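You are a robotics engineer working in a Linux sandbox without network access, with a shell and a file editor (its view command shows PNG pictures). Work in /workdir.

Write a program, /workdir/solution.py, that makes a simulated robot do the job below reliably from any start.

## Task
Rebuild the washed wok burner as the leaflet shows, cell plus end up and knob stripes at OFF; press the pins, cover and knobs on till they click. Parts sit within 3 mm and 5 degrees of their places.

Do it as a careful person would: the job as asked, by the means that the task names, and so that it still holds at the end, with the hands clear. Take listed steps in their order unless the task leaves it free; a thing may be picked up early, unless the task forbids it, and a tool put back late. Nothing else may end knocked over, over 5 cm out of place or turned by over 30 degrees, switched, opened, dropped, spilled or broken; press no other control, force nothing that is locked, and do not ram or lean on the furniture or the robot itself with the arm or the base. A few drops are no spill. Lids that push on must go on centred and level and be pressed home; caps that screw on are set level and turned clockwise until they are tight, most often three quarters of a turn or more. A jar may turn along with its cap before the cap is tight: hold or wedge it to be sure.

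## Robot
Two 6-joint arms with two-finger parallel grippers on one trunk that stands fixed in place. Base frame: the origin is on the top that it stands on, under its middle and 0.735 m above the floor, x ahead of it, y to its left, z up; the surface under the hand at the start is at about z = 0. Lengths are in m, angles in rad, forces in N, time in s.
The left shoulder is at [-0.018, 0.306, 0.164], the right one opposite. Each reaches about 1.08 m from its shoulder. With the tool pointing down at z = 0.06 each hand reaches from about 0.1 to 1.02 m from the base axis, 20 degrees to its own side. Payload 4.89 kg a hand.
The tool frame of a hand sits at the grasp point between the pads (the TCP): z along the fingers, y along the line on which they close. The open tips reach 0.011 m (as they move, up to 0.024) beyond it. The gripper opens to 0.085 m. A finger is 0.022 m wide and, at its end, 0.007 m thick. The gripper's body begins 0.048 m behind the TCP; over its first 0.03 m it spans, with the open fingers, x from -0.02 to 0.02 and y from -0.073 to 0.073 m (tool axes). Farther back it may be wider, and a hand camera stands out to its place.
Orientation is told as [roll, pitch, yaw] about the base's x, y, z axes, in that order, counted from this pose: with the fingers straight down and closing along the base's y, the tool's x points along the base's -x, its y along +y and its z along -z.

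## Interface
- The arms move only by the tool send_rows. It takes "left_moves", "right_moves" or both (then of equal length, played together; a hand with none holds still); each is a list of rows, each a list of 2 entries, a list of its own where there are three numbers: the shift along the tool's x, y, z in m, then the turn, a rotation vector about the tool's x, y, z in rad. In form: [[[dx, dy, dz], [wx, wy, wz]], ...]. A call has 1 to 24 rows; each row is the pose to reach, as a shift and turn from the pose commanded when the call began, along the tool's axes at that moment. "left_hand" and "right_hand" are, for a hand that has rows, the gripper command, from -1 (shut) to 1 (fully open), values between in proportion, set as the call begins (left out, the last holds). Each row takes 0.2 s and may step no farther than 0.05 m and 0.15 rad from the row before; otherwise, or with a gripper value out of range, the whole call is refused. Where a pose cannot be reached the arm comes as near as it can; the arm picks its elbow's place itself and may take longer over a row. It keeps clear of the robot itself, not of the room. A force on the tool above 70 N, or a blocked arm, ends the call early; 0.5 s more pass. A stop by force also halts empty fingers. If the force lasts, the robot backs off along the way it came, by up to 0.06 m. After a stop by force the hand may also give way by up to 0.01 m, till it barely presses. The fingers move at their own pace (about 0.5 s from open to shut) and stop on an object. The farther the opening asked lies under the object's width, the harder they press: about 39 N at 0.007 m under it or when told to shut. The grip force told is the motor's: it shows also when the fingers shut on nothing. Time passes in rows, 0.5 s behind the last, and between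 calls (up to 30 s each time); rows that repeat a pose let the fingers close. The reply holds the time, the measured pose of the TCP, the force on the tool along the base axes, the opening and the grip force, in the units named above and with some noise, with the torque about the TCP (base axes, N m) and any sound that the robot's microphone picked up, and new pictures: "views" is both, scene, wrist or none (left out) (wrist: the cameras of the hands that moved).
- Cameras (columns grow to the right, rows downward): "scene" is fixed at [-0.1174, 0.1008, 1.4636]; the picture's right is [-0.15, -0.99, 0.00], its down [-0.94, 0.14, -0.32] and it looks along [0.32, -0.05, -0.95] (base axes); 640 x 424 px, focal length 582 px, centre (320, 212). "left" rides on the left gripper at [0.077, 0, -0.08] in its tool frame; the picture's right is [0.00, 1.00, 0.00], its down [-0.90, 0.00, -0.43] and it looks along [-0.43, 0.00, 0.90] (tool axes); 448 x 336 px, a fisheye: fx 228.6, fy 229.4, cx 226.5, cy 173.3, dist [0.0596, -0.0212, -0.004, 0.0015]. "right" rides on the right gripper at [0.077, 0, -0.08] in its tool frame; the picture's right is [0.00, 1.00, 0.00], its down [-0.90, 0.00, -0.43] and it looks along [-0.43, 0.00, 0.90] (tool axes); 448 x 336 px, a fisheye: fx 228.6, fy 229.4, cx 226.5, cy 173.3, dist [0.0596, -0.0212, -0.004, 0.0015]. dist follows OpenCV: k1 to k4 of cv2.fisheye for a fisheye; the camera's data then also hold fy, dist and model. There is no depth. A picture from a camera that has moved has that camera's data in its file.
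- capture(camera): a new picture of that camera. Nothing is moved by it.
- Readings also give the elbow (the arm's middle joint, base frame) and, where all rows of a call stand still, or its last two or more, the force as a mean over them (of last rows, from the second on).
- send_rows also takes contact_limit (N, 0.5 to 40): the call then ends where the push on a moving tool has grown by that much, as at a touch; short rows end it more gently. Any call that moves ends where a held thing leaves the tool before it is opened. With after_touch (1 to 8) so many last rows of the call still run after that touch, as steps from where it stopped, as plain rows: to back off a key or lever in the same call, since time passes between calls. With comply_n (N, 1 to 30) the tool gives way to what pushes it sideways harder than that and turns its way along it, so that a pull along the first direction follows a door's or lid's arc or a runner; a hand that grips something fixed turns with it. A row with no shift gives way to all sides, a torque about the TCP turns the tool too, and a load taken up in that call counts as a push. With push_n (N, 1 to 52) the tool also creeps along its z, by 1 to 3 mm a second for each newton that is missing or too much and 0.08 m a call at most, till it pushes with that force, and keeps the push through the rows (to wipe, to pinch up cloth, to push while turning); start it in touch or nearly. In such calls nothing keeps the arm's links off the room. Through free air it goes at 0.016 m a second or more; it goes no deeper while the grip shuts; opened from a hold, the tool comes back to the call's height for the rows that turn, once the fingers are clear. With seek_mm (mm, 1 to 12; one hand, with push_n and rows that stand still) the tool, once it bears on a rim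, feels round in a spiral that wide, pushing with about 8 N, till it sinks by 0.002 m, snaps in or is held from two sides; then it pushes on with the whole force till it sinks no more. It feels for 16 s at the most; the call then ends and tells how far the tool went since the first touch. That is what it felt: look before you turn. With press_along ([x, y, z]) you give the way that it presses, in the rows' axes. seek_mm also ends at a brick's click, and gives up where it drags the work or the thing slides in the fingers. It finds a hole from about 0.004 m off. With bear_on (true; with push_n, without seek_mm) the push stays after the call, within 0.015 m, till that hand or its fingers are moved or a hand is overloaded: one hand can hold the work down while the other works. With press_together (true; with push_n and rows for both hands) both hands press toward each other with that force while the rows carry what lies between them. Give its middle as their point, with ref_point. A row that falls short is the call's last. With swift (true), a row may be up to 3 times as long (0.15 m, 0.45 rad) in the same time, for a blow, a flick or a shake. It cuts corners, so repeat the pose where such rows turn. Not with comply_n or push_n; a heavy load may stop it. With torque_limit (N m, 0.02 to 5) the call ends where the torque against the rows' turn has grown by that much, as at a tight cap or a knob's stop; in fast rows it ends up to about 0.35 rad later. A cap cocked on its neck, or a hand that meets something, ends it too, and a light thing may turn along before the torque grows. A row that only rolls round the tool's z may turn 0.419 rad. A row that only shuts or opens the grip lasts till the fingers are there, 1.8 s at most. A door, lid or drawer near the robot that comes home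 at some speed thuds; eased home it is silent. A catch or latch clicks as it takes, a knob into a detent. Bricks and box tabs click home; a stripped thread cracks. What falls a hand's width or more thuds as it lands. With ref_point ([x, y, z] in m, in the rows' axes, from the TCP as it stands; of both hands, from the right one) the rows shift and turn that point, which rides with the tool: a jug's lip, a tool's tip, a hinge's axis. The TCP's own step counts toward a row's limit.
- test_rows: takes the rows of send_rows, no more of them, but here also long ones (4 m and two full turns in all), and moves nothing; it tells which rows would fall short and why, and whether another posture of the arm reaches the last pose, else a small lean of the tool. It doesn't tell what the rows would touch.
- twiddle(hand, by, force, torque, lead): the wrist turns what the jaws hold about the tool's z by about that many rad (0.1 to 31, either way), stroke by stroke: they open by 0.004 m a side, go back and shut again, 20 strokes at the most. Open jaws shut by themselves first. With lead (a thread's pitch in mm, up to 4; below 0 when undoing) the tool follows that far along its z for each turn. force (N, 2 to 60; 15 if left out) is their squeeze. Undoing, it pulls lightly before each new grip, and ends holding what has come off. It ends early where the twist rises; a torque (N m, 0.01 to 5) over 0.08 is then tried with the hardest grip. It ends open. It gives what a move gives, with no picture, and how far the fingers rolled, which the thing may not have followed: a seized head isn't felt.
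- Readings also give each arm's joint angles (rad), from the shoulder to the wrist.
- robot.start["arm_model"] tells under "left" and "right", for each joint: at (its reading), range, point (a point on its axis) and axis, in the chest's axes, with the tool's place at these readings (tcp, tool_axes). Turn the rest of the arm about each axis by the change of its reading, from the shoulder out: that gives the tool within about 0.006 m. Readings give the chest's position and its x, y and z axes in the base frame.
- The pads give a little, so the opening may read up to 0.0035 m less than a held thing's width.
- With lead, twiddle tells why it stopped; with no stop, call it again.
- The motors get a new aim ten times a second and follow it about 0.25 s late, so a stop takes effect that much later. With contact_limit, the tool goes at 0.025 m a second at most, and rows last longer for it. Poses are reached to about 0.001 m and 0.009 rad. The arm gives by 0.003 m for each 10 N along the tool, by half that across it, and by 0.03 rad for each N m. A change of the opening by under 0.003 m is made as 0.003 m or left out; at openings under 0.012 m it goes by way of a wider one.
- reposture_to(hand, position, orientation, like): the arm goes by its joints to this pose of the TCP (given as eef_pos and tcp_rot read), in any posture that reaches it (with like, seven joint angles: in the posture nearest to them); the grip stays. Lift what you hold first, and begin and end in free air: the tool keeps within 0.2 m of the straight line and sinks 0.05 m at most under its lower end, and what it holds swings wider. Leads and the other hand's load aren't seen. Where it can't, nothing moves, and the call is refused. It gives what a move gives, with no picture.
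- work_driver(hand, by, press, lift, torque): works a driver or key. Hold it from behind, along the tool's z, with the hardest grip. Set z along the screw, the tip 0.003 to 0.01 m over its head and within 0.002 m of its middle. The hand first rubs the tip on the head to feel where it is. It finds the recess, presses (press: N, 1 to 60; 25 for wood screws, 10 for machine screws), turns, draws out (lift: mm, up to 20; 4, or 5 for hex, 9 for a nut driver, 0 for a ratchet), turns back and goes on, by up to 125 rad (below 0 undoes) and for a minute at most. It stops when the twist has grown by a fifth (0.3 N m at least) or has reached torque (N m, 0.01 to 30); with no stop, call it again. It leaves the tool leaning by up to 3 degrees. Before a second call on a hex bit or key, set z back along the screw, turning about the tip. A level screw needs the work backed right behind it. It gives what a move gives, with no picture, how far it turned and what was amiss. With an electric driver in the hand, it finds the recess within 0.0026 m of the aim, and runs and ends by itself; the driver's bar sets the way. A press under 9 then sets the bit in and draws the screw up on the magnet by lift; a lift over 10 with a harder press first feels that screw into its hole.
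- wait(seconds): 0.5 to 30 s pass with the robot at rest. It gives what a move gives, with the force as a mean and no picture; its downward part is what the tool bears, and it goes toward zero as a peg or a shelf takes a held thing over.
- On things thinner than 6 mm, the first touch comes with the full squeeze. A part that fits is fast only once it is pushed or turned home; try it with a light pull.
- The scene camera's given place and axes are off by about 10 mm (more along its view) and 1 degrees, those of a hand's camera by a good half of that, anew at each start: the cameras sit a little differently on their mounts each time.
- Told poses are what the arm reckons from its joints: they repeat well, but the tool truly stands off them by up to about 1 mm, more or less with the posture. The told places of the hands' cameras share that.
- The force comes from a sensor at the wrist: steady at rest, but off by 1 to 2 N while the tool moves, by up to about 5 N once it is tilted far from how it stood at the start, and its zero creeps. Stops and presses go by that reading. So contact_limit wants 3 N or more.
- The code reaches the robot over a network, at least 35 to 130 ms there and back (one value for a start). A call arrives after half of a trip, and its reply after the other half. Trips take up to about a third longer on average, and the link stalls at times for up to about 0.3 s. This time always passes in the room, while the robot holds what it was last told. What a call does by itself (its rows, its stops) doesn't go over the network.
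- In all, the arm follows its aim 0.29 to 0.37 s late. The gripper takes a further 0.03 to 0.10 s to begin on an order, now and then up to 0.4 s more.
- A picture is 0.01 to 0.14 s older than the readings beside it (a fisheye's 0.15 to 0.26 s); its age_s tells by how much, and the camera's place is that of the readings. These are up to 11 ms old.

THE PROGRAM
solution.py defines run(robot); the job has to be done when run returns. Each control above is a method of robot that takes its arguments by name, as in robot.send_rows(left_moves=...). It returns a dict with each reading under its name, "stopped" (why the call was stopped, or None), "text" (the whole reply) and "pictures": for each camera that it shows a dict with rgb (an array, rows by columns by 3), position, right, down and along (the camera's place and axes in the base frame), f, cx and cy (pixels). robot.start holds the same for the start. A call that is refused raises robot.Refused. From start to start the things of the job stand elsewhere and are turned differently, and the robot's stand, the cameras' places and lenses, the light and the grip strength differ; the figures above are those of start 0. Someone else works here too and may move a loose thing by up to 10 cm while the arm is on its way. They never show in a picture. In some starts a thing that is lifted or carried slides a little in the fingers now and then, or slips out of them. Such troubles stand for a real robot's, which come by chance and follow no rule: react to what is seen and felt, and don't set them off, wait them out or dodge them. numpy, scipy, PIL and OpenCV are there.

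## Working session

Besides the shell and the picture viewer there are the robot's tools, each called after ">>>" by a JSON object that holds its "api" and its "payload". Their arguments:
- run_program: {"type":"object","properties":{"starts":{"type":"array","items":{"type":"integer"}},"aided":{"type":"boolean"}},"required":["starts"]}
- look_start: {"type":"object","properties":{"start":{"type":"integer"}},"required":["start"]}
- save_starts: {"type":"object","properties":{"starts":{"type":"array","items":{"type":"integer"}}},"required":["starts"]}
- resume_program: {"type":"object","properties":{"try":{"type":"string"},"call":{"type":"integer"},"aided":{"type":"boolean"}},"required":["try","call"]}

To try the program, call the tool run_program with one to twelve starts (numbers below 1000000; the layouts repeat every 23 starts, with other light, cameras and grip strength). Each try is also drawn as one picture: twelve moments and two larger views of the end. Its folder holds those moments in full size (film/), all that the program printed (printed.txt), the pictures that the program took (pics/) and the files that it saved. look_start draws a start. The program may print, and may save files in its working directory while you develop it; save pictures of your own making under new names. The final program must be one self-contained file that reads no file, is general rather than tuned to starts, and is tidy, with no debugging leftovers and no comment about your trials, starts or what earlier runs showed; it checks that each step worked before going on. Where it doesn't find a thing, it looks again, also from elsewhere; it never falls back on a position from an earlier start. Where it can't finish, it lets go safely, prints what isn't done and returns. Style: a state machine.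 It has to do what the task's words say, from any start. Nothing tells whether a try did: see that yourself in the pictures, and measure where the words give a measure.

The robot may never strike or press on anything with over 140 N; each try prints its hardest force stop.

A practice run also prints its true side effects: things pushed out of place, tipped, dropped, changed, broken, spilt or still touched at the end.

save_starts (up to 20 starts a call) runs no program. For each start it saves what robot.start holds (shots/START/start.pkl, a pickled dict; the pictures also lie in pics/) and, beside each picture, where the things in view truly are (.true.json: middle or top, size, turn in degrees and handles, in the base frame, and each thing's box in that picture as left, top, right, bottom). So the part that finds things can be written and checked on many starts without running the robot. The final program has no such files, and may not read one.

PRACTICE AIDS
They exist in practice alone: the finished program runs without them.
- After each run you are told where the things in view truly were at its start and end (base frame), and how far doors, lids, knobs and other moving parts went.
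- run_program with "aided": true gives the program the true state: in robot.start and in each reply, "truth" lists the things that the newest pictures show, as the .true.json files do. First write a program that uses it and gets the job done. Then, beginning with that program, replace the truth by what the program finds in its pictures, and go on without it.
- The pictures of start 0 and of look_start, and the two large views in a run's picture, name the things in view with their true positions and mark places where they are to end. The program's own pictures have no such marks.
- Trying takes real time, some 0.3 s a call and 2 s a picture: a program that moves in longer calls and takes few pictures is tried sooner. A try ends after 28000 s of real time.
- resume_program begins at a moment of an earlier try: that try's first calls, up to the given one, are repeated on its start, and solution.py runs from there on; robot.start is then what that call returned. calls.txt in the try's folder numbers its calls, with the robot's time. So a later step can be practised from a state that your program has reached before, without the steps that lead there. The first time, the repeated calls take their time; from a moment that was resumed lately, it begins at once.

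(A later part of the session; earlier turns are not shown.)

```bash
cd /workdir; cat src/c_models.py src/d_parts.py src/e_vision.py
```

```text
# ---------------------------------------------------------------- edge models (sizes in mm)
# An edge sample is five vectors: its place, its direction, the normals of its two faces and,
# in the fifth, whether it shows when both faces are turned to the eye.

def edge_samples(points, tangents, first, second, sharp):
    vectors = np.broadcast_arrays(np.asarray(points) * MM, tangents, first, second, float(sharp))
    return np.stack(vectors, -2).reshape(-1, 5, 3)


def straight(a, b, first, second, step=4):
    a, b = np.array(a, float), np.array(b, float)
    count = int(np.clip(norm(b - a) / step, 2, 24))
    points = a + (b - a) * ((np.arange(count) + 0.5) / count)[:, None]
    return edge_samples(points, unit(b - a), np.array(first), np.array(second), True)


def turned(profile, x=0, y=0):
    """Edges of a round body; the (radius, height) profile runs with the material on its left."""
    profile = np.array(profile, float)
    steps = np.diff(profile, axis=0)
    normals = unit(steps[:, ::-1] * [1, -1])

    def around(pairs, angles):
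        radius, height = np.reshape(pairs, (-1, 2)).T[:, :, None]
        return np.stack(np.broadcast_arrays(radius * np.cos(angles), radius * np.sin(angles), height), -1)

    edges = []
    for corner, first, second in zip(profile[1:], normals, normals[1:]):
        angles = np.linspace(0, TURN, int(np.clip(corner[0] * 2, 10, 90)), endpoint=False)
        edges.append(edge_samples(around(corner, angles) + [x, y, 0], around((1, 0), angles + TURN / 4),
                                  around(first, angles), around(second, angles), first @ second < 0.8))
    angles = np.linspace(0, TURN, 48, endpoint=False)
    for corner, step, normal in zip(profile, steps, normals):
        if normal[0] > 0.3:
            count = math.ceil(norm(step) / 3.5)
            points = corner + step * ((np.arange(count) + 0.5) / count)[:, None]
            edges.append(edge_samples(around(points, angles) + [x, y, 0], around(unit(step), angles),
                                      around(normal, angles - TURN / 96),
                                      around(normal, angles + TURN / 96), False))
    return np.vstack(edges)


def slab(outline, near, far):
    """Edges of a plate between two values of y; its (x, z) outline runs anticlockwise."""
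    corners = np.insert(np.array(outline, float), 1, 0, axis=1)
    following = np.roll(corners, -1, 0)
    normals = unit((following - corners)[:, ::-1] * [1, 0, -1])
    across = np.array([0.0, 1.0, 0.0])
    edges = []
    for a, b, normal, before in zip(corners, following, normals, np.roll(normals, 1, 0)):
        edges += [straight(a + across * near, b + across * near, normal, -across),
                  straight(a + across * far, b + across * far, normal, across),
                  straight(a + across * near, a + across * far, normal, before)]
    return np.vstack(edges)


def block(low, high):
    (x0, y0, z0), (x1, y1, z1) = low, high
    return slab([(x0, z0), (x1, z0), (x1, z1), (x0, z1)], y0, y1)


def edges_moved(pose, edges):
    result = edges.copy()
    result[:, :4] = edges[:, :4] @ pose[:3, :3].T
    result[:, 0] += pose[:3, 3]
    return result


class Model:
    """The shape of a thing: edges to match in pictures and solids to keep clear of."""

    def __init__(self, edges, solids):
        self.edges, self.solids = np.vstack(edges), solids
        self.bulk = Solids(solids)
        low, high = self.edges[:, 0].min(0), self.edges[:, 0].max(0)
        self.middle, self.size = (low + high) / 2, norm(high - low) / 2

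    def outline(self, eye):
        """The edges seen from an eye given in the thing's frame, and which of them are contours."""
        sight = eye - self.edges[:, 0]
        first, second = ((self.edges[:, face] * sight).sum(1) > 0 for face in (2, 3))
        shown = np.flatnonzero((first != second) | (first & (self.edges[:, 4, 0] > 0)))
        shown = shown[~self.bulk.hide(self.edges[shown, 0], eye)]
        return self.edges[shown, 0], self.edges[shown, 1], (first != second)[shown]


# ---------------------------------------------------------------- the things of the job (mm)
# The case's frame stands on the table under the brass post, with x from the knobs to the burner.

DECK = 70.5
SOCKETS = ((-19, 58.6), (-19, -58.6))
SPINDLES = ((-157, -15), (-157, -92))
WELL = (-152, 98)
SLOTS = [turn(2, k * TURN / 5) for k in range(5)]
RACK = [(0, 48 * k) for k in range(-2, 3)]
HOLDERS = ((-86, 100), (-86, 50))
STANDS = ((-176, 100), (-176, 28))


def case_model():
    corners = [(125, 135, DECK), (-195, 135, DECK), (-195, -135, DECK), (125, -135, DECK)]
    edges = [straight(a, b, UP, unit(np.cross(np.subtract(b, a), UP)))
             for a, b in zip(corners, corners[1:] + corners[:1])]
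    edges += [turned([(119, DECK), (118, DECK), (118, 100), (108, 100), (108, 99)]),
              turned([(13, DECK), (12, DECK), (12, 98.5), (0, 98.5)]),
              turned([(22, DECK), (20.8, DECK), (20.8, 71.4), (17.2, 71.4), (17.2, 71)], *WELL)]
    solids = [box((-195, -135, 0), (125, 135, DECK)), tube(108, 118, DECK, 100), tube(0, 12, DECK, 98.5)]
    for place in SOCKETS:
        edges.append(turned([(9, DECK), (7.5, DECK), (7.5, 82), (3.6, 82), (3.6, 81.9)], *place))
        solids.append(tube(0, 7.5, DECK, 82, *place))
    for place in SPINDLES:
        edges.append(turned([(13, DECK), (12, DECK), (12, 78), (3.9, 78), (3.9, 95.4), (0, 95.4)], *place))
        solids += [tube(0, 12, DECK, 78, *place), tube(0, 3.9, DECK, 95.4, *place)]
    for slot, side in itertools.product(SLOTS, (-1, 1)):
        y, inward = 3.5 * side, (0, -side, 0)
        edges.append(edges_moved(slot, np.vstack([
            straight((109, y, 100), (117, y, 100), UP, inward, 2),
            straight((108, y, 91), (108, y, 99), (-1, 0, 0), inward, 2),
            straight((118, y, 91), (118, y, 99), (1, 0, 0), inward, 2)])))
    return Model(edges, solids)


def mat_model():
    blocks = [((-214, -135, 0), (66, 135, 8))] + [((x - 4, -114, 8), (x + 4, 114, 22)) for x in (1.5, 30.5)]
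    edges = [block(*corners) for corners in blocks]
    edges += [turned([(9, 8), (8.4, 8), (8.4, 22), (3.4, 22), (3.4, 21.9)], *place) for place in HOLDERS]
    solids = [box(*corners) for corners in blocks] + [tube(0, 8.4, 8, 22, *place) for place in HOLDERS]
    return Model(edges, solids + [tube(0, 20, 8, 15, *place) for place in STANDS])


def leaflet_model():
    corners = [(0, 205, 5), (0, -205, 5), (150, -205, 265), (150, 205, 265)]
    front = unit(np.array([-260.0, 0, 150]))
    edges = [straight(a, b, front, -front) for a, b in zip(corners, corners[1:] + corners[:1])]
    return Model(edges, moved(turn(1, math.pi / 6), [box((-2, -215, -20), (120, 215, 310))]))


def knob_model():
    stripe = [straight((3, y, 24), (17, y, 24), UP, UP, 1.5) for y in (-2, 2)]
    return Model([turned([(0, 0), (18.9, 0), (18.9, 23.4), (18.3, 24), (0, 24)])] + stripe * 2,
                 [tube(0, 18.6, 0, 24)])


CASE, MAT, LEAFLET = case_model(), mat_model(), leaflet_model()
PIN = Model([turned([(0, 0), (2.5, 0), (2.5, 11), (5.8, 11), (5.8, 32.5), (4, 37), (1.2, 37), (1.2, 42.7), (0, 43)])],
            [tube(0, 2.4, 0, 11), tube(0, 5.8, 11, 32.5), tube(0, 4, 32.5, 37), tube(0, 1.1, 37, 42.7)])
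PAN = Model([turned([(72.3, 0), (106, 0), (106, 3), (76.4, 3), (76.4, 20), (72.3, 20), (72.3, 0), (73, 0)])],
            [tube(72.3, 106, 0, 3), tube(72.3, 76.4, 0, 20)])
HEAD = Model([turned([(13, 0), (49.8, 0), (49.8, 22), (34.5, 22), (34.5, 25), (31, 25), (31, 22), (17.3, 22),
                      (17.3, 44), (13, 44), (13, 0), (14, 0)])],
             [tube(13, 49.8, 0, 22), tube(31, 34.5, 22, 25), tube(13, 17.3, 22, 44)])
RING = Model([turned([(36.2, 0), (51.8, 0), (51.8, 16), (36.2, 16), (36.2, 0), (37, 0)])], [tube(36.2, 51.8, 0, 16)])
BURNER = Model([turned([(0, 0), (12, 0), (12, 8), (19.9, 8), (19.9, 18.8), (14, 21), (0, 22)])],
               [tube(0, 12, 0, 8), tube(0, 19.9, 8, 19), tube(0, 13, 19, 21)])
ARM = Model([slab([(-35.6, 45.6), (-16.3, 37.6), (-8.2, 11.3), (13.8, 11.3), (13.8, 24), (24.8, 24), (24.8, 11.3),
                   (36, 11.3), (36, 64), (25, 68.2), (-35.6, 52)], -3, 3)],
            [box((-8, -3, 11.3), (13.8, 3, 24)), box((24.8, -3, 11.3), (36, 3, 64)), box((-12, -3, 24), (36, 3, 58)),
             box((-35.6, -3, 45.6), (-12, 3, 52)), box((12, -3, 58), (34, 3, 64.5))])
CELL = Model([turned([(0, 0), (16.4, 0), (16.4, 58.7), (15.6, 59.5), (4.6, 59.5), (4.6, 61), (0, 61)]),
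              turned([(16.4, 42.5), (16.4, 42.6), (16.3, 42.6)])], [tube(0, 16.2, 0, 59.5)])
COVER = Model([turned([(0, 0), (21.3, 0), (21.3, 18.3), (15, 20.2), (0, 21)])], [tube(0, 21.3, 0, 18.5)])
BEZEL = Model([turned([(12.7, 0), (23.8, 0), (23.8, 9), (12.7, 9), (12.7, 0), (13, 0)])], [tube(12.7, 23.8, 0, 9)])
KNOB = knob_model()


def seats(places, height):
    return [shift(x * MM, y * MM, height * MM) for x, y in places]


@dataclass(eq=False)
class Kind:
    """What the program knows of one kind of part; lengths in mm."""
    name: str
    model: Model
    colour: str           # what it looks like in the slice at the height below
    level: float
    seats: list           # where it belongs, in the case's frame
    entry: float          # how far it goes in from the first place where it can catch
    thickness: float      # between the pads
    band: tuple           # from which height to which the pads may hold it
    wall: float = 0       # how far from its axis the pads hold it
    round: bool = True
    topples: bool = False
    press: float = 0      # the push in N that clicks it home
    homes: tuple = ()     # where the mat has a place for it, in the mat's frame


MIDDLE = [(0, 0)]
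KINDS = [
    Kind('drip pan', PAN, 'blue', 2, seats(MIDDLE, 70), 30, 4.6, (5, 20), wall=74.3),
    Kind('white spark pin', PIN, 'speck', 22, seats(SOCKETS[:1], 71.5), 10.5, 12, (21, 33),
         topples=True, press=25, homes=seats(HOLDERS, 12)),
    Kind('copper flame sensor', PIN, 'copper', 22, seats(SOCKETS[1:], 71.5), 10.5, 12, (21, 33),
         topples=True, press=25, homes=seats(HOLDERS, 12)),
    Kind('burner head', HEAD, None, 22, seats(MIDDLE, 70), 28.5, 35, (28, 44)),
    Kind('flame ring', RING, 'brass', 16, seats(MIDDLE, 92), 4, 17, (5, 16), wall=43.3),
    Kind('centre burner', BURNER, 'brass', 18.8, seats(MIDDLE, 106), 8, 40, (9, 19)),
    Kind('support arm', ARM, 'dark', 48, [slot @ shift(94.2 * MM, 0, 62.4 * MM) for slot in SLOTS],
         26.5, 6, (42, 64), wall=17, round=False, topples=True, homes=seats(RACK, 0)),
    Kind('cell', CELL, 'red', 14, seats([WELL], 28), 43.5, 33, (48, 59), topples=True),
    Kind('cell cover', COVER, 'dark', 18.3, seats([WELL], 75.5), 14, 43, (7, 18), press=25),
    Kind('bezel', BEZEL, None, 9, seats(SPINDLES, DECK), 8, 48, (1.5, 9), homes=seats(STANDS, 15)),
    Kind('knob', KNOB, 'dark', 24, seats(SPINDLES, 79), 16.5, 38, (8, 24), round=False, press=25)]


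# ---------------------------------------------------------------- pictures

def ramp(values, low, high):
    return np.clip((values - low) / (high - low), 0, 1)


def sample(image, pixels):
    pixels = np.asarray(pixels, np.float32)
    flat = pixels.reshape(-1, pixels.shape[-2], 2)
    values = cv2.remap(image, flat, None, cv2.INTER_LINEAR, borderMode=cv2.BORDER_REPLICATE)
    return values.reshape(pixels.shape[:-1] + image.shape[2:])


def grain(image, floor):
    """Edge directions as doubled angles, near length 1 wherever the edge is above the floor."""
    dx, dy = (cv2.Sobel(image, -1, *order, scale=1 / 8) for order in ((1, 0), (0, 1)))
    xx, yy, xy = (dx * dx).mean(2), (dy * dy).mean(2), (dx * dy).mean(2)
    return np.dstack([xx - yy, 2 * xy]) / (xx + yy + floor ** 2)[..., None]


def doubled(directions):
    x, y = directions[..., 0], directions[..., 1]
    return np.stack([x * x - y * y, 2 * x * y], -1)


class View:
    """A hand camera's picture, with white balance and exposure taken out."""

    def __init__(self, picture, hand, mounts, robot_balls):
        self.hand, self.mounts, self.robot_balls = hand, mounts, robot_balls
        self.told = shift(*picture['position'])
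        axes = np.column_stack([picture[axis] for axis in ('right', 'down', 'along')])
        self.told[:3, :3] = Rotation.from_matrix(axes).as_matrix()
        self.focal = np.array([picture['f'], picture['fy']])
        self.centre = np.array([picture['cx'], picture['cy']])
        self.bend = [*picture['dist'][::-1], 1]
        image = cv2.GaussianBlur(picture['rgb'].astype(np.float32), (0, 0), 0.7)
        some = image[::4, ::4].reshape(-1, 3)
        level = some.mean(1)
        pale = some[(level > np.percentile(level, 55)) & (level < np.percentile(level, 90))]
        self.image = image / np.median(pale, 0)
        self.grain = grain(self.image, 0.018)
        self.depth, self.depth_mount = None, None

    @property
    def pose(self):
        return self.told @ self.mounts[self.hand]

    @property
    def eye(self):
        return self.pose[:3, 3]

    def project(self, points):
        local = carry(inverse(self.pose), points)
        radius = norm(local[..., :2]) + 1e-12
        angle = np.arctan2(radius, local[..., 2])
        scale = angle * np.polyval(self.bend, np.minimum(angle, 1.3) ** 2) / radius
        return self.centre + self.focal * local[..., :2] * scale[..., None]

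    def robot_depth(self):
        """For every other pixel, how far off the robot's own body is."""
        if self.depth_mount is not self.mounts[self.hand]:
            rows, columns = self.image.shape[:2]
            flat = (np.dstack(np.meshgrid(np.arange(0, columns, 2), np.arange(0, rows, 2)))
                    - self.centre) / self.focal
            angles = np.linspace(0, 1.3, 50)
            angle = np.interp(norm(flat), angles * np.polyval(self.bend, angles ** 2), angles)
            rays = np.dstack([unit(flat) * np.sin(angle)[..., None], np.cos(angle)])
            rays = rays.astype(np.float32)
            self.depth = np.where(norm(flat) < 1.1, 9, 0).astype(np.float32)
            for *centre, radius in placed(inverse(self.pose), self.robot_balls):
                distance, radius = norm(centre), radius + 1.2 * MM
                if centre[2] > 0 and distance > radius + 0.01:
                    hit = rays @ np.float32(centre) > math.sqrt(distance ** 2 - radius ** 2)
                    self.depth[hit & (self.depth > distance - radius)] = distance - radius
            self.depth_mount = self.mounts[self.hand]
        return self.depth

    def sees(self, points):
        """The points' pixels, and which of them are in the picture and not behind the robot."""
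        pixels = self.project(points)
        limit = np.array(self.image.shape[1::-1]) - 4
        inside = np.all((pixels > 3) & (pixels < limit), -1)
        cells = (np.clip(pixels, 0, limit) / 2 + 0.5).astype(int)
        return pixels, inside & (self.robot_depth()[cells[..., 1], cells[..., 0]] > norm(points - self.eye))

    def outline(self, model, pose, hiders=None):
        """A thing's visible edge points, their pixels, normals and pixel shifts per metre."""
        points, tangents, contour = model.outline(carry(inverse(pose), self.eye))
        points, tangents = carry(pose, points), tangents @ pose[:3, :3].T
        pixels, seen = self.sees(points)
        if hiders is not None and seen.any():
            seen[seen] = ~hiders.hide(points[seen], self.eye)
        points, pixels, tangents, contour = points[seen], pixels[seen], tangents[seen], contour[seen]
        slopes = (self.project(points[:, None] + 1e-5 * np.eye(3)) - pixels[:, None]) / 1e-5
        normals = unit(np.einsum('ni,nij->nj', tangents, slopes))[:, ::-1] * [1, -1]
        return points, pixels, normals, slopes, contour

    def nearest_edges(self, pixels, normals, reach):
        """How far along each normal an edge lies, and how strong it is."""
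        offsets = np.arange(-reach - 1, reach + 1.1, 0.5)
        line = pixels[:, None] + normals[:, None] * offsets[:, None]
        values = sample(self.image, line)
        slope = norm(values[:, 2:] - values[:, :-2]) / math.sqrt(3)
        before, middle, after, offsets = slope[:, :-2], slope[:, 1:-1], slope[:, 2:], offsets[2:-2]
        aligned = (sample(self.grain, line[:, 2:-2]) * doubled(normals)[:, None]).sum(-1)
        peaks = np.where((middle >= before) & (middle > after) & (aligned > 0.15), middle, 0)
        pick = np.arange(len(pixels)), np.argmax(np.sqrt(peaks) * np.exp(-(offsets / reach) ** 2), 1)
        bend = np.minimum(before[pick] - 2 * middle[pick] + after[pick], -1e-6)
        fine = np.clip((before[pick] - after[pick]) / bend, -1, 1) / 4
        return offsets[pick[1]] + fine, peaks[pick]


def nudged(pose, pivot, change):
    """The pose after a shift and a turn about a pivot, both along the base's axes."""
    return shift(*pivot) @ twist(change) @ shift(*-pivot) @ pose


def fit(model, pose, views, slack, hiders=None, reaches=(5, 3, 2, 1.5), axes=None, calibrate=False):
    """Moves a pose until the model's edges lie on those in the views.

    slack tells how far the pose may be off: in m along, then in rad about, the given axes.
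    With calibrate, the mount of the views' camera is fitted too.
    """
    axes = np.eye(3) if axes is None else axes
    both = np.kron(np.eye(2), axes)
    stiffness = 1 / np.r_[slack, [5 * MM] * 3, [0.012] * 3][:12 if calibrate else 6] ** 2
    total = np.zeros(len(stiffness))
    for reach in reaches:
        pivot = carry(pose, model.middle)
        rows, misses, weights = [], [], []
        for view in views:
            points, pixels, normals, slopes, contour = view.outline(model, pose, hiders)
            if len(points) < 6:
                continue
            miss, strength = view.nearest_edges(pixels, normals, reach)
            pull = np.einsum('nij,nj->ni', slopes, normals)
            row = np.hstack([pull, np.cross(points - pivot, pull)]) @ both
            if calibrate:
                camera = np.hstack([pull, np.cross(points - view.eye, pull)])
                row = np.hstack([row, -camera @ np.kron(np.eye(2), view.pose[:3, :3])])
            rows.append(row)
            misses.append(miss)
            weights.append(ramp(strength, 0.005, 0.05) * np.where(contour | (reach < 2.5), 1, 0.4))
        if not rows:
            break
        rows, misses, weights = np.vstack(rows), np.hstack(misses), np.hstack(weights)
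        step = np.zeros(len(stiffness))
        for width in np.array([0.8, 0.5, 0.3, 0.25]) * reach:
            trust = weights / (1 + ((misses - rows @ step) / width) ** 2)
            step = np.linalg.solve(rows.T * trust @ rows + np.diag(stiffness),
                                   rows.T @ (trust * misses) - stiffness * total)
        total += step
        pose = nudged(pose, pivot, both @ step[:6])
        if calibrate:
            views[0].mounts[views[0].hand] = views[0].mounts[views[0].hand] @ twist(step[6:])
    return pose


def match(model, pose, views, hiders=None):
    """The share of a thing's visible edges that the views bear out."""
    found = looked = 0
    for view in views:
        _, pixels, normals, _, contour = view.outline(model, pose, hiders)
        if len(pixels) >= 6:
            miss, strength = view.nearest_edges(pixels, normals, 2)
            weight = np.where(contour, 1, 0.3)
            found += (weight * ramp(strength, 0.005, 0.025) * ramp(-np.abs(miss), -1.5, -0.7)).sum()
            looked += weight.sum()
    return found / (looked + 10)


def best_shift(model, pose, views, shifts, hiders=None):
    """Tries small shifts of a pose; gives the best one's score and pose."""
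    scores, looked = np.zeros(len(shifts)), 10
    for view in views:
        _, pixels, normals, slopes, contour = view.outline(model, pose, hiders)
        if len(pixels) >= 6:
            every = slice(None, None, len(pixels) // 120 + 1)
            tried = pixels[every] + np.einsum('ki,nij->knj', shifts, slopes[every])
            weight = np.where(contour[every], 1, 0.3)
            scores += (sample(view.grain, tried) * doubled(normals[every])).sum(-1) @ weight
            looked += weight.sum()
    best = np.argmax(scores)
    return scores[best] / looked, shift(*shifts[best]) @ pose
```

```bash
cd /workdir; cat src/f_scene.py src/g_plan.py
```

```text
# ---------------------------------------------------------------- finding things

CELL_SIZE = 0.002
GOOD_MATCH = 0.5
STANDING = [0.01, 0.01, 1e-6, 1e-6, 1e-6, 0.2]
LOOSE = [0.01, 0.01, 0.01, 0.3, 0.3, 0.3]


def colour_map(image, colour):
    """How much each pixel of a balanced picture looks like the named colour."""
    red, green, blue = np.moveaxis(image, -1, 0)
    if colour == 'dark':
        return ramp(-image.max(-1), -0.55, -0.35)
    if colour == 'speck':
        level = np.log(image.mean(-1) + 0.05)
        return ramp(np.abs(cv2.GaussianBlur(level, (0, 0), 1) - cv2.GaussianBlur(level, (0, 0), 3.5)), 0.005, 0.05)
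    if colour == 'teal':
        return ramp((green - red) / (green + red + 0.1), 0.005, 0.035) * ramp(green, 0.3, 0.5)
    warmth = (red - blue) / (red + blue + 0.1)
    if colour == 'blue':
        return ramp(-warmth, 0.1, 0.22)
    hue = (green - blue) / np.maximum(red - blue, 0.01)
    low, high = {'red': (-0.4, 0.2), 'copper': (0.15, 0.52), 'brass': (0.52, 1.1)}[colour]
    return ramp(warmth, 0.12, 0.3) * ramp(hue, low - 0.05, low + 0.05) * ramp(-hue, -high - 0.05, -high + 0.05)


def flat_grid(xs, ys, height=0.0):
    return np.stack(np.broadcast_arrays(np.asarray(xs)[None, :], np.asarray(ys)[:, None], height), -1)


def nearby(reach, step):
    offsets = np.arange(-reach, reach + step / 2, step)
    return flat_grid(offsets, offsets).reshape(-1, 3)


def chart(views, area, height, colour, hiders):
    """Colour and edge directions on a level plane, as all the views together show them."""
    coarse = flat_grid(*(np.arange(low, high, 4 * CELL_SIZE) for low, high in area), height)
    size = (coarse.shape[1] * 4, coarse.shape[0] * 4)
    total, weights = np.zeros((*size[::-1], 3), np.float32), np.full(size[::-1], 0.1, np.float32)
    for view in views:
        pixels, seen = view.sees(coarse)
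        distance = norm(coarse - view.eye)
        seen &= distance < 0.6
        if seen.any():
            seen[seen] = ~hiders.hide(coarse[seen], view.eye)
            weight = cv2.erode(np.float32(seen * np.minimum(0.3 / distance, 1.3) ** 3), np.ones((2, 2)))
            weight = cv2.resize(weight, size)
            flat = sample(view.image, cv2.resize(np.float32(pixels), size))
            total[..., :2] += grain(flat, 0.025) * weight[..., None]
            if colour:
                total[..., 2] += colour_map(flat, colour) * weight
            weights += weight
    return total / weights[..., None], coarse[0, 0] - [1.5 * CELL_SIZE, 1.5 * CELL_SIZE, 0]


def stencil(model, level, spin):
    """What a chart shows of a thing, sliced at a level: its rims and its coloured area."""
    half = math.ceil((np.hypot(*model.edges[:, 0, :2].T).max() + 0.012) / CELL_SIZE)
    offsets = np.arange(-half, half + 1) * CELL_SIZE
    grid = flat_grid(offsets, offsets, level - 0.5 * MM)
    distance = model.bulk.distance(carry(turn(2, -spin), grid.reshape(-1, 3))).reshape(grid.shape[:2])
    inside, around = distance < 0, (distance > 0.003) & (distance < 0.011)
    kernel = np.zeros(grid.shape, np.float32)
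    kernel[..., 2] = inside / inside.sum() - 0.7 * around / around.sum()
    edges = edges_moved(turn(2, spin), model.edges)
    rims = edges[(np.abs(edges[:, 0, 2] - level) < 0.8 * MM) & (np.abs(edges[:, 1, 2]) < 0.1)]
    for place, tangent in rims[:, :2]:
        column, row = np.round(place[:2] / CELL_SIZE).astype(int) + half
        kernel[row, column, :2] -= doubled(tangent) / len(rims)
    return kernel


def spots(model, colour, level, spins, views, area, floor, hiders, count):
    """The likeliest poses of a thing that stands on a floor at the given height."""
    evidence, corner = chart(views, area, floor + level, colour, hiders)
    responses = [cv2.filter2D(evidence[..., channel], -1, kernel[..., channel], borderType=cv2.BORDER_CONSTANT)
                 for kernel in (stencil(model, level, spin) for spin in spins) for channel in range(3)]
    responses = np.reshape(responses, (len(spins), 3, *evidence.shape[:2]))
    rims, tint = responses[:, :2].sum(1), responses[:, 2]
    responses = np.minimum(tint + rims, 2 * tint) if colour else rims
    best = responses.max(0)
    rows, columns = np.nonzero((best == maximum_filter(best, 9)) & (best > 0.15))
    order = np.argsort(-best[rows, columns])[:count]
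    return [shift(corner[0] + column * CELL_SIZE, corner[1] + row * CELL_SIZE, floor)
            @ turn(2, spins[responses[:, row, column].argmax()]) for row, column in zip(rows[order], columns[order])]


def peaks(scores, count):
    """The highest peaks of scores that go round a circle."""
    found = np.flatnonzero(scores == maximum_filter(scores, 9, mode='wrap'))
    return found[np.argsort(-scores[found])][:count]


def square(point, reach):
    return np.add.outer(point[:2], [-reach, reach])


def closest(views, point, count=5):
    """The nearest views that show a point."""
    shown = [view for view in views if view.sees(point[None])[1][0]]
    return sorted(shown, key=lambda view: norm(view.eye - point))[:count]


def stripe_turned(pose, views):
    """A knob's pose, turned so that its x runs along the white stripe, and how clear that is."""
    angles = np.linspace(0, TURN, 120, endpoint=False)
    radii = np.linspace(5, 16, 8)[:, None] * MM
    points = carry(pose, np.stack(np.broadcast_arrays(radii * np.cos(angles), radii * np.sin(angles), 0.024), -1))
    total, counts = np.zeros(len(angles)), np.full(len(angles), 0.5)
    for view in views:
        pixels, seen = view.sees(points)
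        level = sample(view.image, pixels).mean(-1)
        sides = np.maximum(np.roll(level, 12, 1), np.roll(level, -12, 1))
        total += ((level - sides) / (level + sides + 0.1) * seen).sum(0)
        counts += seen.sum(0)
    score = total / counts
    near = np.abs(wrap(angles - angles[score.argmax()])) < 0.3
    mean = (np.maximum(score - score.max() / 2, 0) * near * np.exp(1j * angles)).sum()
    return pose @ turn(2, np.angle(mean)), score.max()


@dataclass(eq=False)
class Part:
    kind: Kind
    pose: np.ndarray = None      # None while it isn't known to lie anywhere
    seat: np.ndarray = None      # in the case's frame, once it sits there
    last: np.ndarray = None      # the point at which it went missing

    @property
    def middle(self):
        return carry(self.pose, self.kind.model.middle)


class Scene:
    """What is known of the table and the things on it."""

    def __init__(self, robot_balls):
        self.mounts = {hand: np.eye(4) for hand in HANDS}
        self.case = self.mat = self.leaflet = None
        self.parts = [Part(kind) for kind in KINDS for _ in kind.seats]
        low = (robot_balls[:, :3] - robot_balls[:, 3:]).min(0)
        high = (robot_balls[:, :3] + robot_balls[:, 3:]).max(0)
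        self.far = max(high[0], 0.7)
        self.right, self.left = min(low[1], -BASE[1] - 0.1), max(high[1], BASE[1] + 0.1)

    @property
    def area(self):
        return (-0.06, self.far), (self.right, self.left)

    def fixtures(self):
        solids = [box((-2000, -2000, -100), (2000, 2000, 0))]
        for model, pose in ((CASE, self.case), (MAT, self.mat), (LEAFLET, self.leaflet)):
            solids += moved(pose, model.solids) if pose is not None else []
        return solids

    def things(self, *without):
        return self.fixtures() + [solid for part in self.parts if part.pose is not None and part not in without
                                  for solid in moved(part.pose, part.kind.model.solids)]

    def walls(self):
        return [box((-2000, -3000, 0), (2000, self.right / MM, 2000)),
                box((-2000, self.left / MM, 0), (2000, 3000, 2000)),
                box((self.far / MM, -2000, 0), (3000, 2000, 2000))]

    def find_walls(self, views):
        """The table's edges, where the bright top meets the darker walls."""
        def edge(places, others, across):
            points = flat_grid(places, others) if across == 0 else flat_grid(others, places).swapaxes(0, 1)
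            total, counts = 0, 10
            for view in views:
                pixels, seen = view.sees(points)
                level = np.log(sample(view.image, pixels).mean(-1) + 0.05)
                seen = seen[:, :-4] & seen[:, 4:]
                total += (np.clip(level[:, :-4] - level[:, 4:], -0.3, 0.3) * seen).sum(0)
                counts += seen.sum(0)
            score = total / counts
            return places[score.argmax() + 2] if score.max() > 0.13 else None

        along = np.arange(0, 0.6, 0.02)
        found = (edge(np.arange(-0.45, -1.2, -0.002), along, 1), edge(np.arange(0.45, 1.2, 0.002), along, 1),
                 edge(np.arange(0.6, 1.0, 0.002), np.arange(-0.5, 0, 0.02), 0))
        self.right, self.left, self.far = (old if new is None else new for old, new
                                           in zip((self.right, self.left, self.far), found))
        return dict(zip(('right', 'left', 'far'), found))

    def burner_spots(self, views):
        """The likeliest places of the case's black ring."""
        return spots(CASE, 'dark', 0.1, [0], views, self.area, 0, Solids(self.walls()), 2)

    def find_case(self, hand, views):
        """Tries every heading of the case, and keeps the first that bears a close fit."""
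        own = [view for view in views if view.hand == hand]
        for spot in self.burner_spots(own):
            near = closest(own, carry(spot, [0, 0, 0.1]), 4)
            poses = [spot @ turn(2, spin) for spin in np.arange(0, TURN, 0.07)]
            scores = np.array([sum(best_shift(CASE, pose, [view], nearby(0.016, 0.002))[0] for view in near)
                               for pose in poses])
            for index in peaks(scores, 2):
                self.case = poses[index]
                if self.calibrate(hand, views):
                    return True
                self.case = None
        return False

    def calibrate(self, hand, views):
        """Fits the case and the way that this hand's camera sits on its mount."""
        own = [view for view in views if view.hand == hand]
        case = self.case
        for reaches in ((14, 12, 10, 8, 6), (6, 4, 3), (3, 2, 1.5)):
            case = fit(CASE, case, own, STANDING, reaches=reaches, calibrate=True)
        trace('calibrate', hand, match(CASE, case, own), case[:2, 3], heading(case))  # dev
        if match(CASE, case, own) < 0.68:
            self.mounts[hand] = np.eye(4)
            return False
        self.case = case
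        return True

    def find_leaflet(self, views):
        hiders = Solids(moved(self.case, CASE.solids))
        score, pose = max((best_shift(LEAFLET, shift(x, y), views, nearby(0.03, 0.004), hiders)
                           for x in self.far - np.array([0.17, 0.23])
                           for y in np.arange(self.right + 0.23, self.left - 0.2, 0.06)), key=lambda entry: entry[0])
        self.leaflet = pose if score > 0.2 else None

    def find_mat(self, views):
        """Finds the drying board by its colour, and its heading by its edges and the racked arms."""
        self.mat = None
        hiders = Solids(self.things())
        evidence, corner = chart(views, self.area, 0.008, 'teal', hiders)
        teal = cv2.GaussianBlur(np.float32(evidence[..., 2] > 0.2), (0, 0), 40, borderType=cv2.BORDER_CONSTANT)
        middle = corner + CELL_SIZE * np.r_[np.unravel_index(teal.argmax(), teal.shape)[::-1], 0]
        near = closest(views, middle, 5)
        scores, poses = zip(*(best_shift(MAT, shift(*middle[:2]) @ turn(2, spin) @ shift(*-MAT.middle[:2]),
                                         near, nearby(0.036, 0.003), hiders) for spin in np.arange(0, TURN, 0.045)))
        best = 0.3
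        for index in peaks(np.array(scores), 4):
            pose = fit(MAT, poses[index], near, STANDING, hiders)
            racked = np.mean([match(ARM, pose @ place, near, hiders) for place in seats(RACK, 0)])
            score = match(MAT, pose, near, hiders) + racked - 0.15
            trace('mat', score, racked, pose[:2, 3], heading(pose))  # dev
            if score > best:
                best, self.mat = score, pose

    def floor_under(self, point):
        """The height of the table, the mat or the deck there."""
        heights = np.arange(0, 0.11, 0.5 * MM) + 0.25 * MM
        column = np.column_stack(np.broadcast_arrays(point[0], point[1], heights))
        return heights[np.argmax(Solids(self.fixtures()).distance(column) > 0)] - 0.25 * MM

    def homes(self, kind):
        return [] if self.mat is None else [self.mat @ home for home in kind.homes]

    def measure(self, kind, pose, views, hiders):
        """Refines a part's pose; it is taken to stand level unless a lean fits clearly better."""
        model = kind.model
        middle = carry(pose, model.middle)
        level = shift(*middle[:2]) @ turn(2, heading(pose)) @ shift(*-model.middle[:2])
        level[2, 3] = self.floor_under(middle)
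        for home in self.homes(kind):
            if norm((home - level)[:2, 3]) < 0.008:
                level[2, 3] = home[2, 3]
        results = []
        for start, slack, handicap in ((level, STANDING, 0), (pose, LOOSE, 0.07)):
            start = best_shift(model, start, views, nearby(0.006, 0.0015), hiders)[1]
            if model is KNOB:
                start = stripe_turned(fit(model, start, views, slack, hiders, (4, 3)), views)[0]
            result = fit(model, start, views, slack, hiders, (4, 3, 2, 1.5))
            results.append((match(model, result, views, hiders) - handicap, result))
        score, pose = max(results, key=lambda entry: entry[0])
        if model in (KNOB, COVER) and (stripe_turned(pose, views)[1] > 0.1) != (model is KNOB):
            score -= 0.3
        return score, pose

    def measure_held(self, kind, tool, expected, views):
        """Where a part is between the fingers; it may have slid or turned on the pads."""
        model, axes = kind.model, tool[:3, :3]
        sag = 0.05 if model in (PAN, RING) else 0.01
        snug = fit(model, expected, views, [0.002, 0.0007, 0.0007, sag, 0.01, 0.01], None, (4, 3, 2, 1.5), axes)
        slides = nearby(0.012, 0.001)[:, [0, 2, 1]] @ axes.T
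        pads = carry(tool, [0, 0, 0.015])
        _, slid = max((best_shift(model, nudged(expected, pads, np.r_[0, 0, 0, axes[:, 1] * angle]), views, slides)
                       for angle in np.linspace(-0.4, 0.4, 11)), key=lambda entry: entry[0])
        slid = fit(model, slid, views, [0.003, 0.0007, 0.003, sag, 0.06, 0.01], None, (3, 2, 1.5), axes)
        trace('held', match(model, snug, views), match(model, slid, views), ((slid - expected)[:3, 3] / MM).round(1), between(expected, slid)[1].round(2))  # dev
        return slid if match(model, slid, views) > match(model, snug, views) + 0.12 else snug

    def toppled(self, kind, pose, views, hiders):
        """The best poses for a part that leans or lies where an upright one was guessed."""
        model, tried = kind.model, []
        x, y, _ = carry(pose, model.middle)
        floor = self.floor_under((x, y))
        for lean, spin in itertools.product((0.5, 0.95, TURN / 4), np.arange(0, TURN, TURN / 18)):
            rest = turn(2, spin) @ turn(0, lean) @ shift(*-model.middle)
            rest = shift(x, y, floor - carry(rest, model.edges[:, 0])[:, 2].min()) @ rest
            tried.append(best_shift(model, rest, views[:3], nearby(0.012, 0.002), hiders))
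        return [pose for _, pose in sorted(tried, key=lambda entry: -entry[0])[:4]]

    def candidates(self, kind, views, area, floors, count):
        hiders = Solids(self.things())
        level = kind.level * MM
        spins = np.arange(0, TURN, 0.26) if kind.model is ARM else [0]
        guesses = self.homes(kind) + [spot for floor in floors for spot in spots(
            kind.model, kind.colour, level, spins, views, area, floor, hiders, count)]
        found = []
        for guess in guesses:
            near = closest(views, carry(guess, [0, 0, level]))
            if near and all(score < 0.7 or norm((pose - guess)[:2, 3]) > 0.015 for score, pose in found):
                results = [self.measure(kind, guess, near, hiders)]
                if kind.topples and results[0][0] < 0.6:
                    results += [self.measure(kind, pose, near, hiders) for pose in self.toppled(kind, guess, near, hiders)]
                found.append(max(results, key=lambda entry: entry[0]))
        return found

    def vacant(self, kind, pose):
        """Whether a part could be there without running into what is known."""
        cores = [carry(pose @ place, [max(middle, 0), 0, 0]) for place, _, middle in kind.model.solids]
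        solids = [solid for solid in self.things() + self.walls() if solid[0][2, 3] > 0.016 or solid[2] >= 0]
        return Solids(solids).distance(np.array(cores)).min() > -0.5 * MM

    def find_parts(self, views, area=None, floors=(0.004,), wanted=None):
        """Looks for the parts whose places aren't known, the plainest kinds first."""
        for colours in (('blue', 'brass', 'red', 'copper'), ('dark', None), ('speck',)):
            missing = [part for part in wanted or self.parts if part.pose is None and part.kind.colour in colours]
            found = [(score, kind, pose) for kind in dict.fromkeys(part.kind for part in missing)
                     for score, pose in self.candidates(kind, views, self.area if area is None else area, floors, len(kind.seats) + 4)]
            for score, kind, pose in sorted(found, key=lambda entry: -entry[0]):
                part = next((part for part in missing if part.kind is kind and part.pose is None), None)
                ok = part and score > GOOD_MATCH and self.vacant(kind, pose)
                trace(kind.name, round(score, 2), (carry(pose, kind.model.middle) / MM).round(), round(tilt(pose), 2), 'TAKEN' if ok else '')  # dev
                if ok:
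                    part.pose = pose


# ---------------------------------------------------------------- choosing where to look from

CAMERA = shift(0.077, 0, -0.08) @ turn(1, -0.445) @ turn(2, TURN / 4)


def seconds(a, b):
    """About how long the tool takes from one pose to another."""
    move, spin = between(a, b)
    return max(norm(move) / 0.2, norm(spin) / 0.65)


def viewpoint(target, yaw, lean, distance):
    """The tool pose that has the target in the clear part of the picture, above the fingers."""
    return shift(*target) @ turn(2, yaw) @ turn(1, -lean) @ DOWN @ shift(*-carry(CAMERA, [0, -0.15 * distance, distance]))


def in_sight(camera, points, hiders, robot_balls):
    """Which points a camera at this pose would show."""
    eye = camera[:3, 3]
    x, y, z = carry(inverse(camera), points).T
    seen = (np.abs(x) < 1.1 * z) & (np.abs(y) < 0.72 * z)
    rays, centres = points[seen] - eye, robot_balls[:, :3] - eye
    outside = norm(centres) > robot_balls[:, 3] + 0.01
    centres, radii = centres[outside], robot_balls[outside, 3] + 0.004
    along = unit(rays) @ centres.T
    blocked = (along > 0) & (along < norm(rays)[:, None]) & (norm(centres) ** 2 - along ** 2 < radii ** 2)
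    seen[seen] = ~blocked.any(1)
    if seen.any():
        seen[seen] = ~hiders.hide(points[seen], eye)
    return seen


class Curiosity:
    """How much a further picture would tell about some points, after the views so far."""

    def __init__(self, points, near, views, hiders, slope=0.0):
        self.points, self.near, self.hiders, self.slope = points, near, hiders, slope
        self.past = []
        for view in views:
            seen = view.sees(points)[1]
            if seen.any():
                seen[seen] = ~hiders.hide(points[seen], view.eye)
                self.past.append((self.clarity(view.eye) * seen, unit(view.eye - points)))

    def clarity(self, eye):
        sight = eye - self.points
        slope = np.arccos(unit(sight)[:, 2])
        return ramp(-norm(sight), -1.5 * self.near, -self.near) * ramp(slope, self.slope - 0.6, self.slope)

    def left(self, eye=None):
        """For each point, the share that is still unknown, as seen from an eye or from anywhere."""
        share = np.ones(len(self.points))
        for clarity, sight in self.past:
            alike = 0 if eye is None else ramp((unit(eye - self.points) * sight).sum(1), 0.6, 0.98)
            share *= 1 - clarity * (0.65 + 0.33 * alike)
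        return share

    def gain(self, camera, robot_balls):
        eye = camera[:3, 3]
        return (self.left(eye) * self.clarity(eye)) @ in_sight(camera, self.points, self.hiders, robot_balls)


# ---------------------------------------------------------------- choosing a grip

HOVER = 0.055
RELEASE = 0.008
SPINS = [turn(2, k * TURN / 24) for k in range(24)]
LEANS = (0, 0.2, -0.2, 0.4, -0.4, 0.6, -0.6, 0.8, -0.8, 1.0, -1.0)


@dataclass
class Plan:
    hand: str
    hold: np.ndarray       # the tool's pose in the part's frame
    opening: float
    goal: np.ndarray       # where the part is to be put


def holds(kind):
    """The ways to hold a part, the surest first: cost, the tool's pose and the opening to come with."""
    low, high = np.array(kind.band) * MM
    thickness, wall = kind.thickness * MM, kind.wall * MM
    centre = shift(wall, 0, 0) if kind.model is ARM else shift(0, wall, 0)
    found = []
    for lean, lift, spare, flip in itertools.product(
            LEANS, (0, 3 * MM, -3 * MM), (0.022, 0.009), (0, TURN / 2) if wall else (0,)):
        middle = (low + high + lift) / 2
        depth = (middle - low - lift - 0.011 * abs(math.sin(lean))) / math.cos(lean)
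        if depth > 0.5 * MM:
            hold = centre @ shift(z=middle) @ turn(2, flip) @ turn(1, lean) @ DOWN @ shift(z=depth - fingertip(thickness))
            cost = 3 * abs(lean) + 0.6 * (lift != 0) + 0.6 * (spare < 0.02) + 2 * ramp(-depth, -0.005, 0)
            found.append((cost, hold, thickness + spare))
    return sorted(found, key=lambda entry: entry[0])


class Planner:
    """Finds a hand and a hold with which a part can be both taken and put."""

    def __init__(self, arms, scene, part):
        self.arms, self.part = arms, part
        self.solids = scene.things(part) + scene.walls()
        self.everything = Solids(self.solids)
        self.gauges = {hand: arms.gauge(hand, self.everything, PALM_BALLS, PARKED) for hand in HANDS}

    def around(self, point):
        return Solids([solid for solid in self.solids if Solids([solid]).distance(point[None])[0] < 0.22])

    def cost(self, hand, pose, nearby_solids, fingers):
        """How awkward it is to come down to this tool pose; infinite if it can't be done."""
        joints = [joints_for(hand, shift(z=height) @ pose) for height in (0, HOVER + 0.03)]
        if pose[2, 2] > -0.4 or any(q is None for q in joints):
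            return math.inf
        gaps = [nearby_solids.gap(placed(shift(z=height) @ pose, fingers)) for height in (0, 0.012, 0.03)]
        if min(gaps) < 0.8 * MM:
            return math.inf
        gap, own = np.min([self.gauges[hand](q) for q in joints], 0)
        if gap < 0.005 or own < 0.002:
            return math.inf
        q = joints[0]
        return (3 * ramp(-gaps[0], -0.006, 0) + 2 * ramp(-gaps[1], -0.012, 0) + 2 * ramp(-gap, -0.025, 0)
                + 2 * ramp(-own, -0.03, 0) + 3 * ramp(-q[2], -0.9, -0.2) + 2 * ramp(abs(q[5]), 2.4, 3)
                + 3 * (1 + pose[2, 2]))

    def best(self, goal, chance=0.0):
        """The cheapest plan; chance blurs the costs so that a second try differs from the first."""
        part, kind = self.part, self.part.kind
        spins = SPINS[:1] if kind.model is ARM else SPINS
        at_part, at_goal = self.around(part.middle), self.around(goal[:3, 3])
        closed = finger_balls(kind.thickness * MM)
        released = np.vstack([closed, finger_balls(kind.thickness * MM + RELEASE)])
        lowest, plan = math.inf, None
        for extra, hold, opening in holds(kind):
            opened = np.vstack([closed, finger_balls(opening)])
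            for hand in HANDS if extra < lowest - 2 else ():
                takes = np.array([self.cost(hand, part.pose @ spin @ hold, at_part, opened) for spin in spins])
                if extra + takes.min() >= lowest:
                    continue
                puts = np.array([self.cost(hand, goal @ spin @ hold, at_goal, released) for spin in spins])
                rolls = [[0 if q is None else q[5] for q in (joints_for(hand, pose @ spin @ hold) for spin in spins)]
                         for pose in (part.pose, goal)]
                total = extra + takes[:, None] + puts + 0.3 * np.abs(np.subtract.outer(*rolls))
                total += 0.3 * np.abs(rolls[0] - self.arms.joints(hand)[5])[:, None] + self.arms.parked(hand)
                total += chance * self.arms.random.random(total.shape)
                if not kind.round:
                    total[~np.eye(len(spins), dtype=bool)] = math.inf
                take, put = np.unravel_index(total.argmin(), total.shape)
                if total[take, put] < lowest:
                    lowest = total[take, put]
                    plan = Plan(hand, spins[take] @ hold, opening, goal @ spins[put] @ inverse(spins[take]))
        trace('plan', kind.name, plan and plan.hand, round(lowest, 2))  # dev
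        return plan
```

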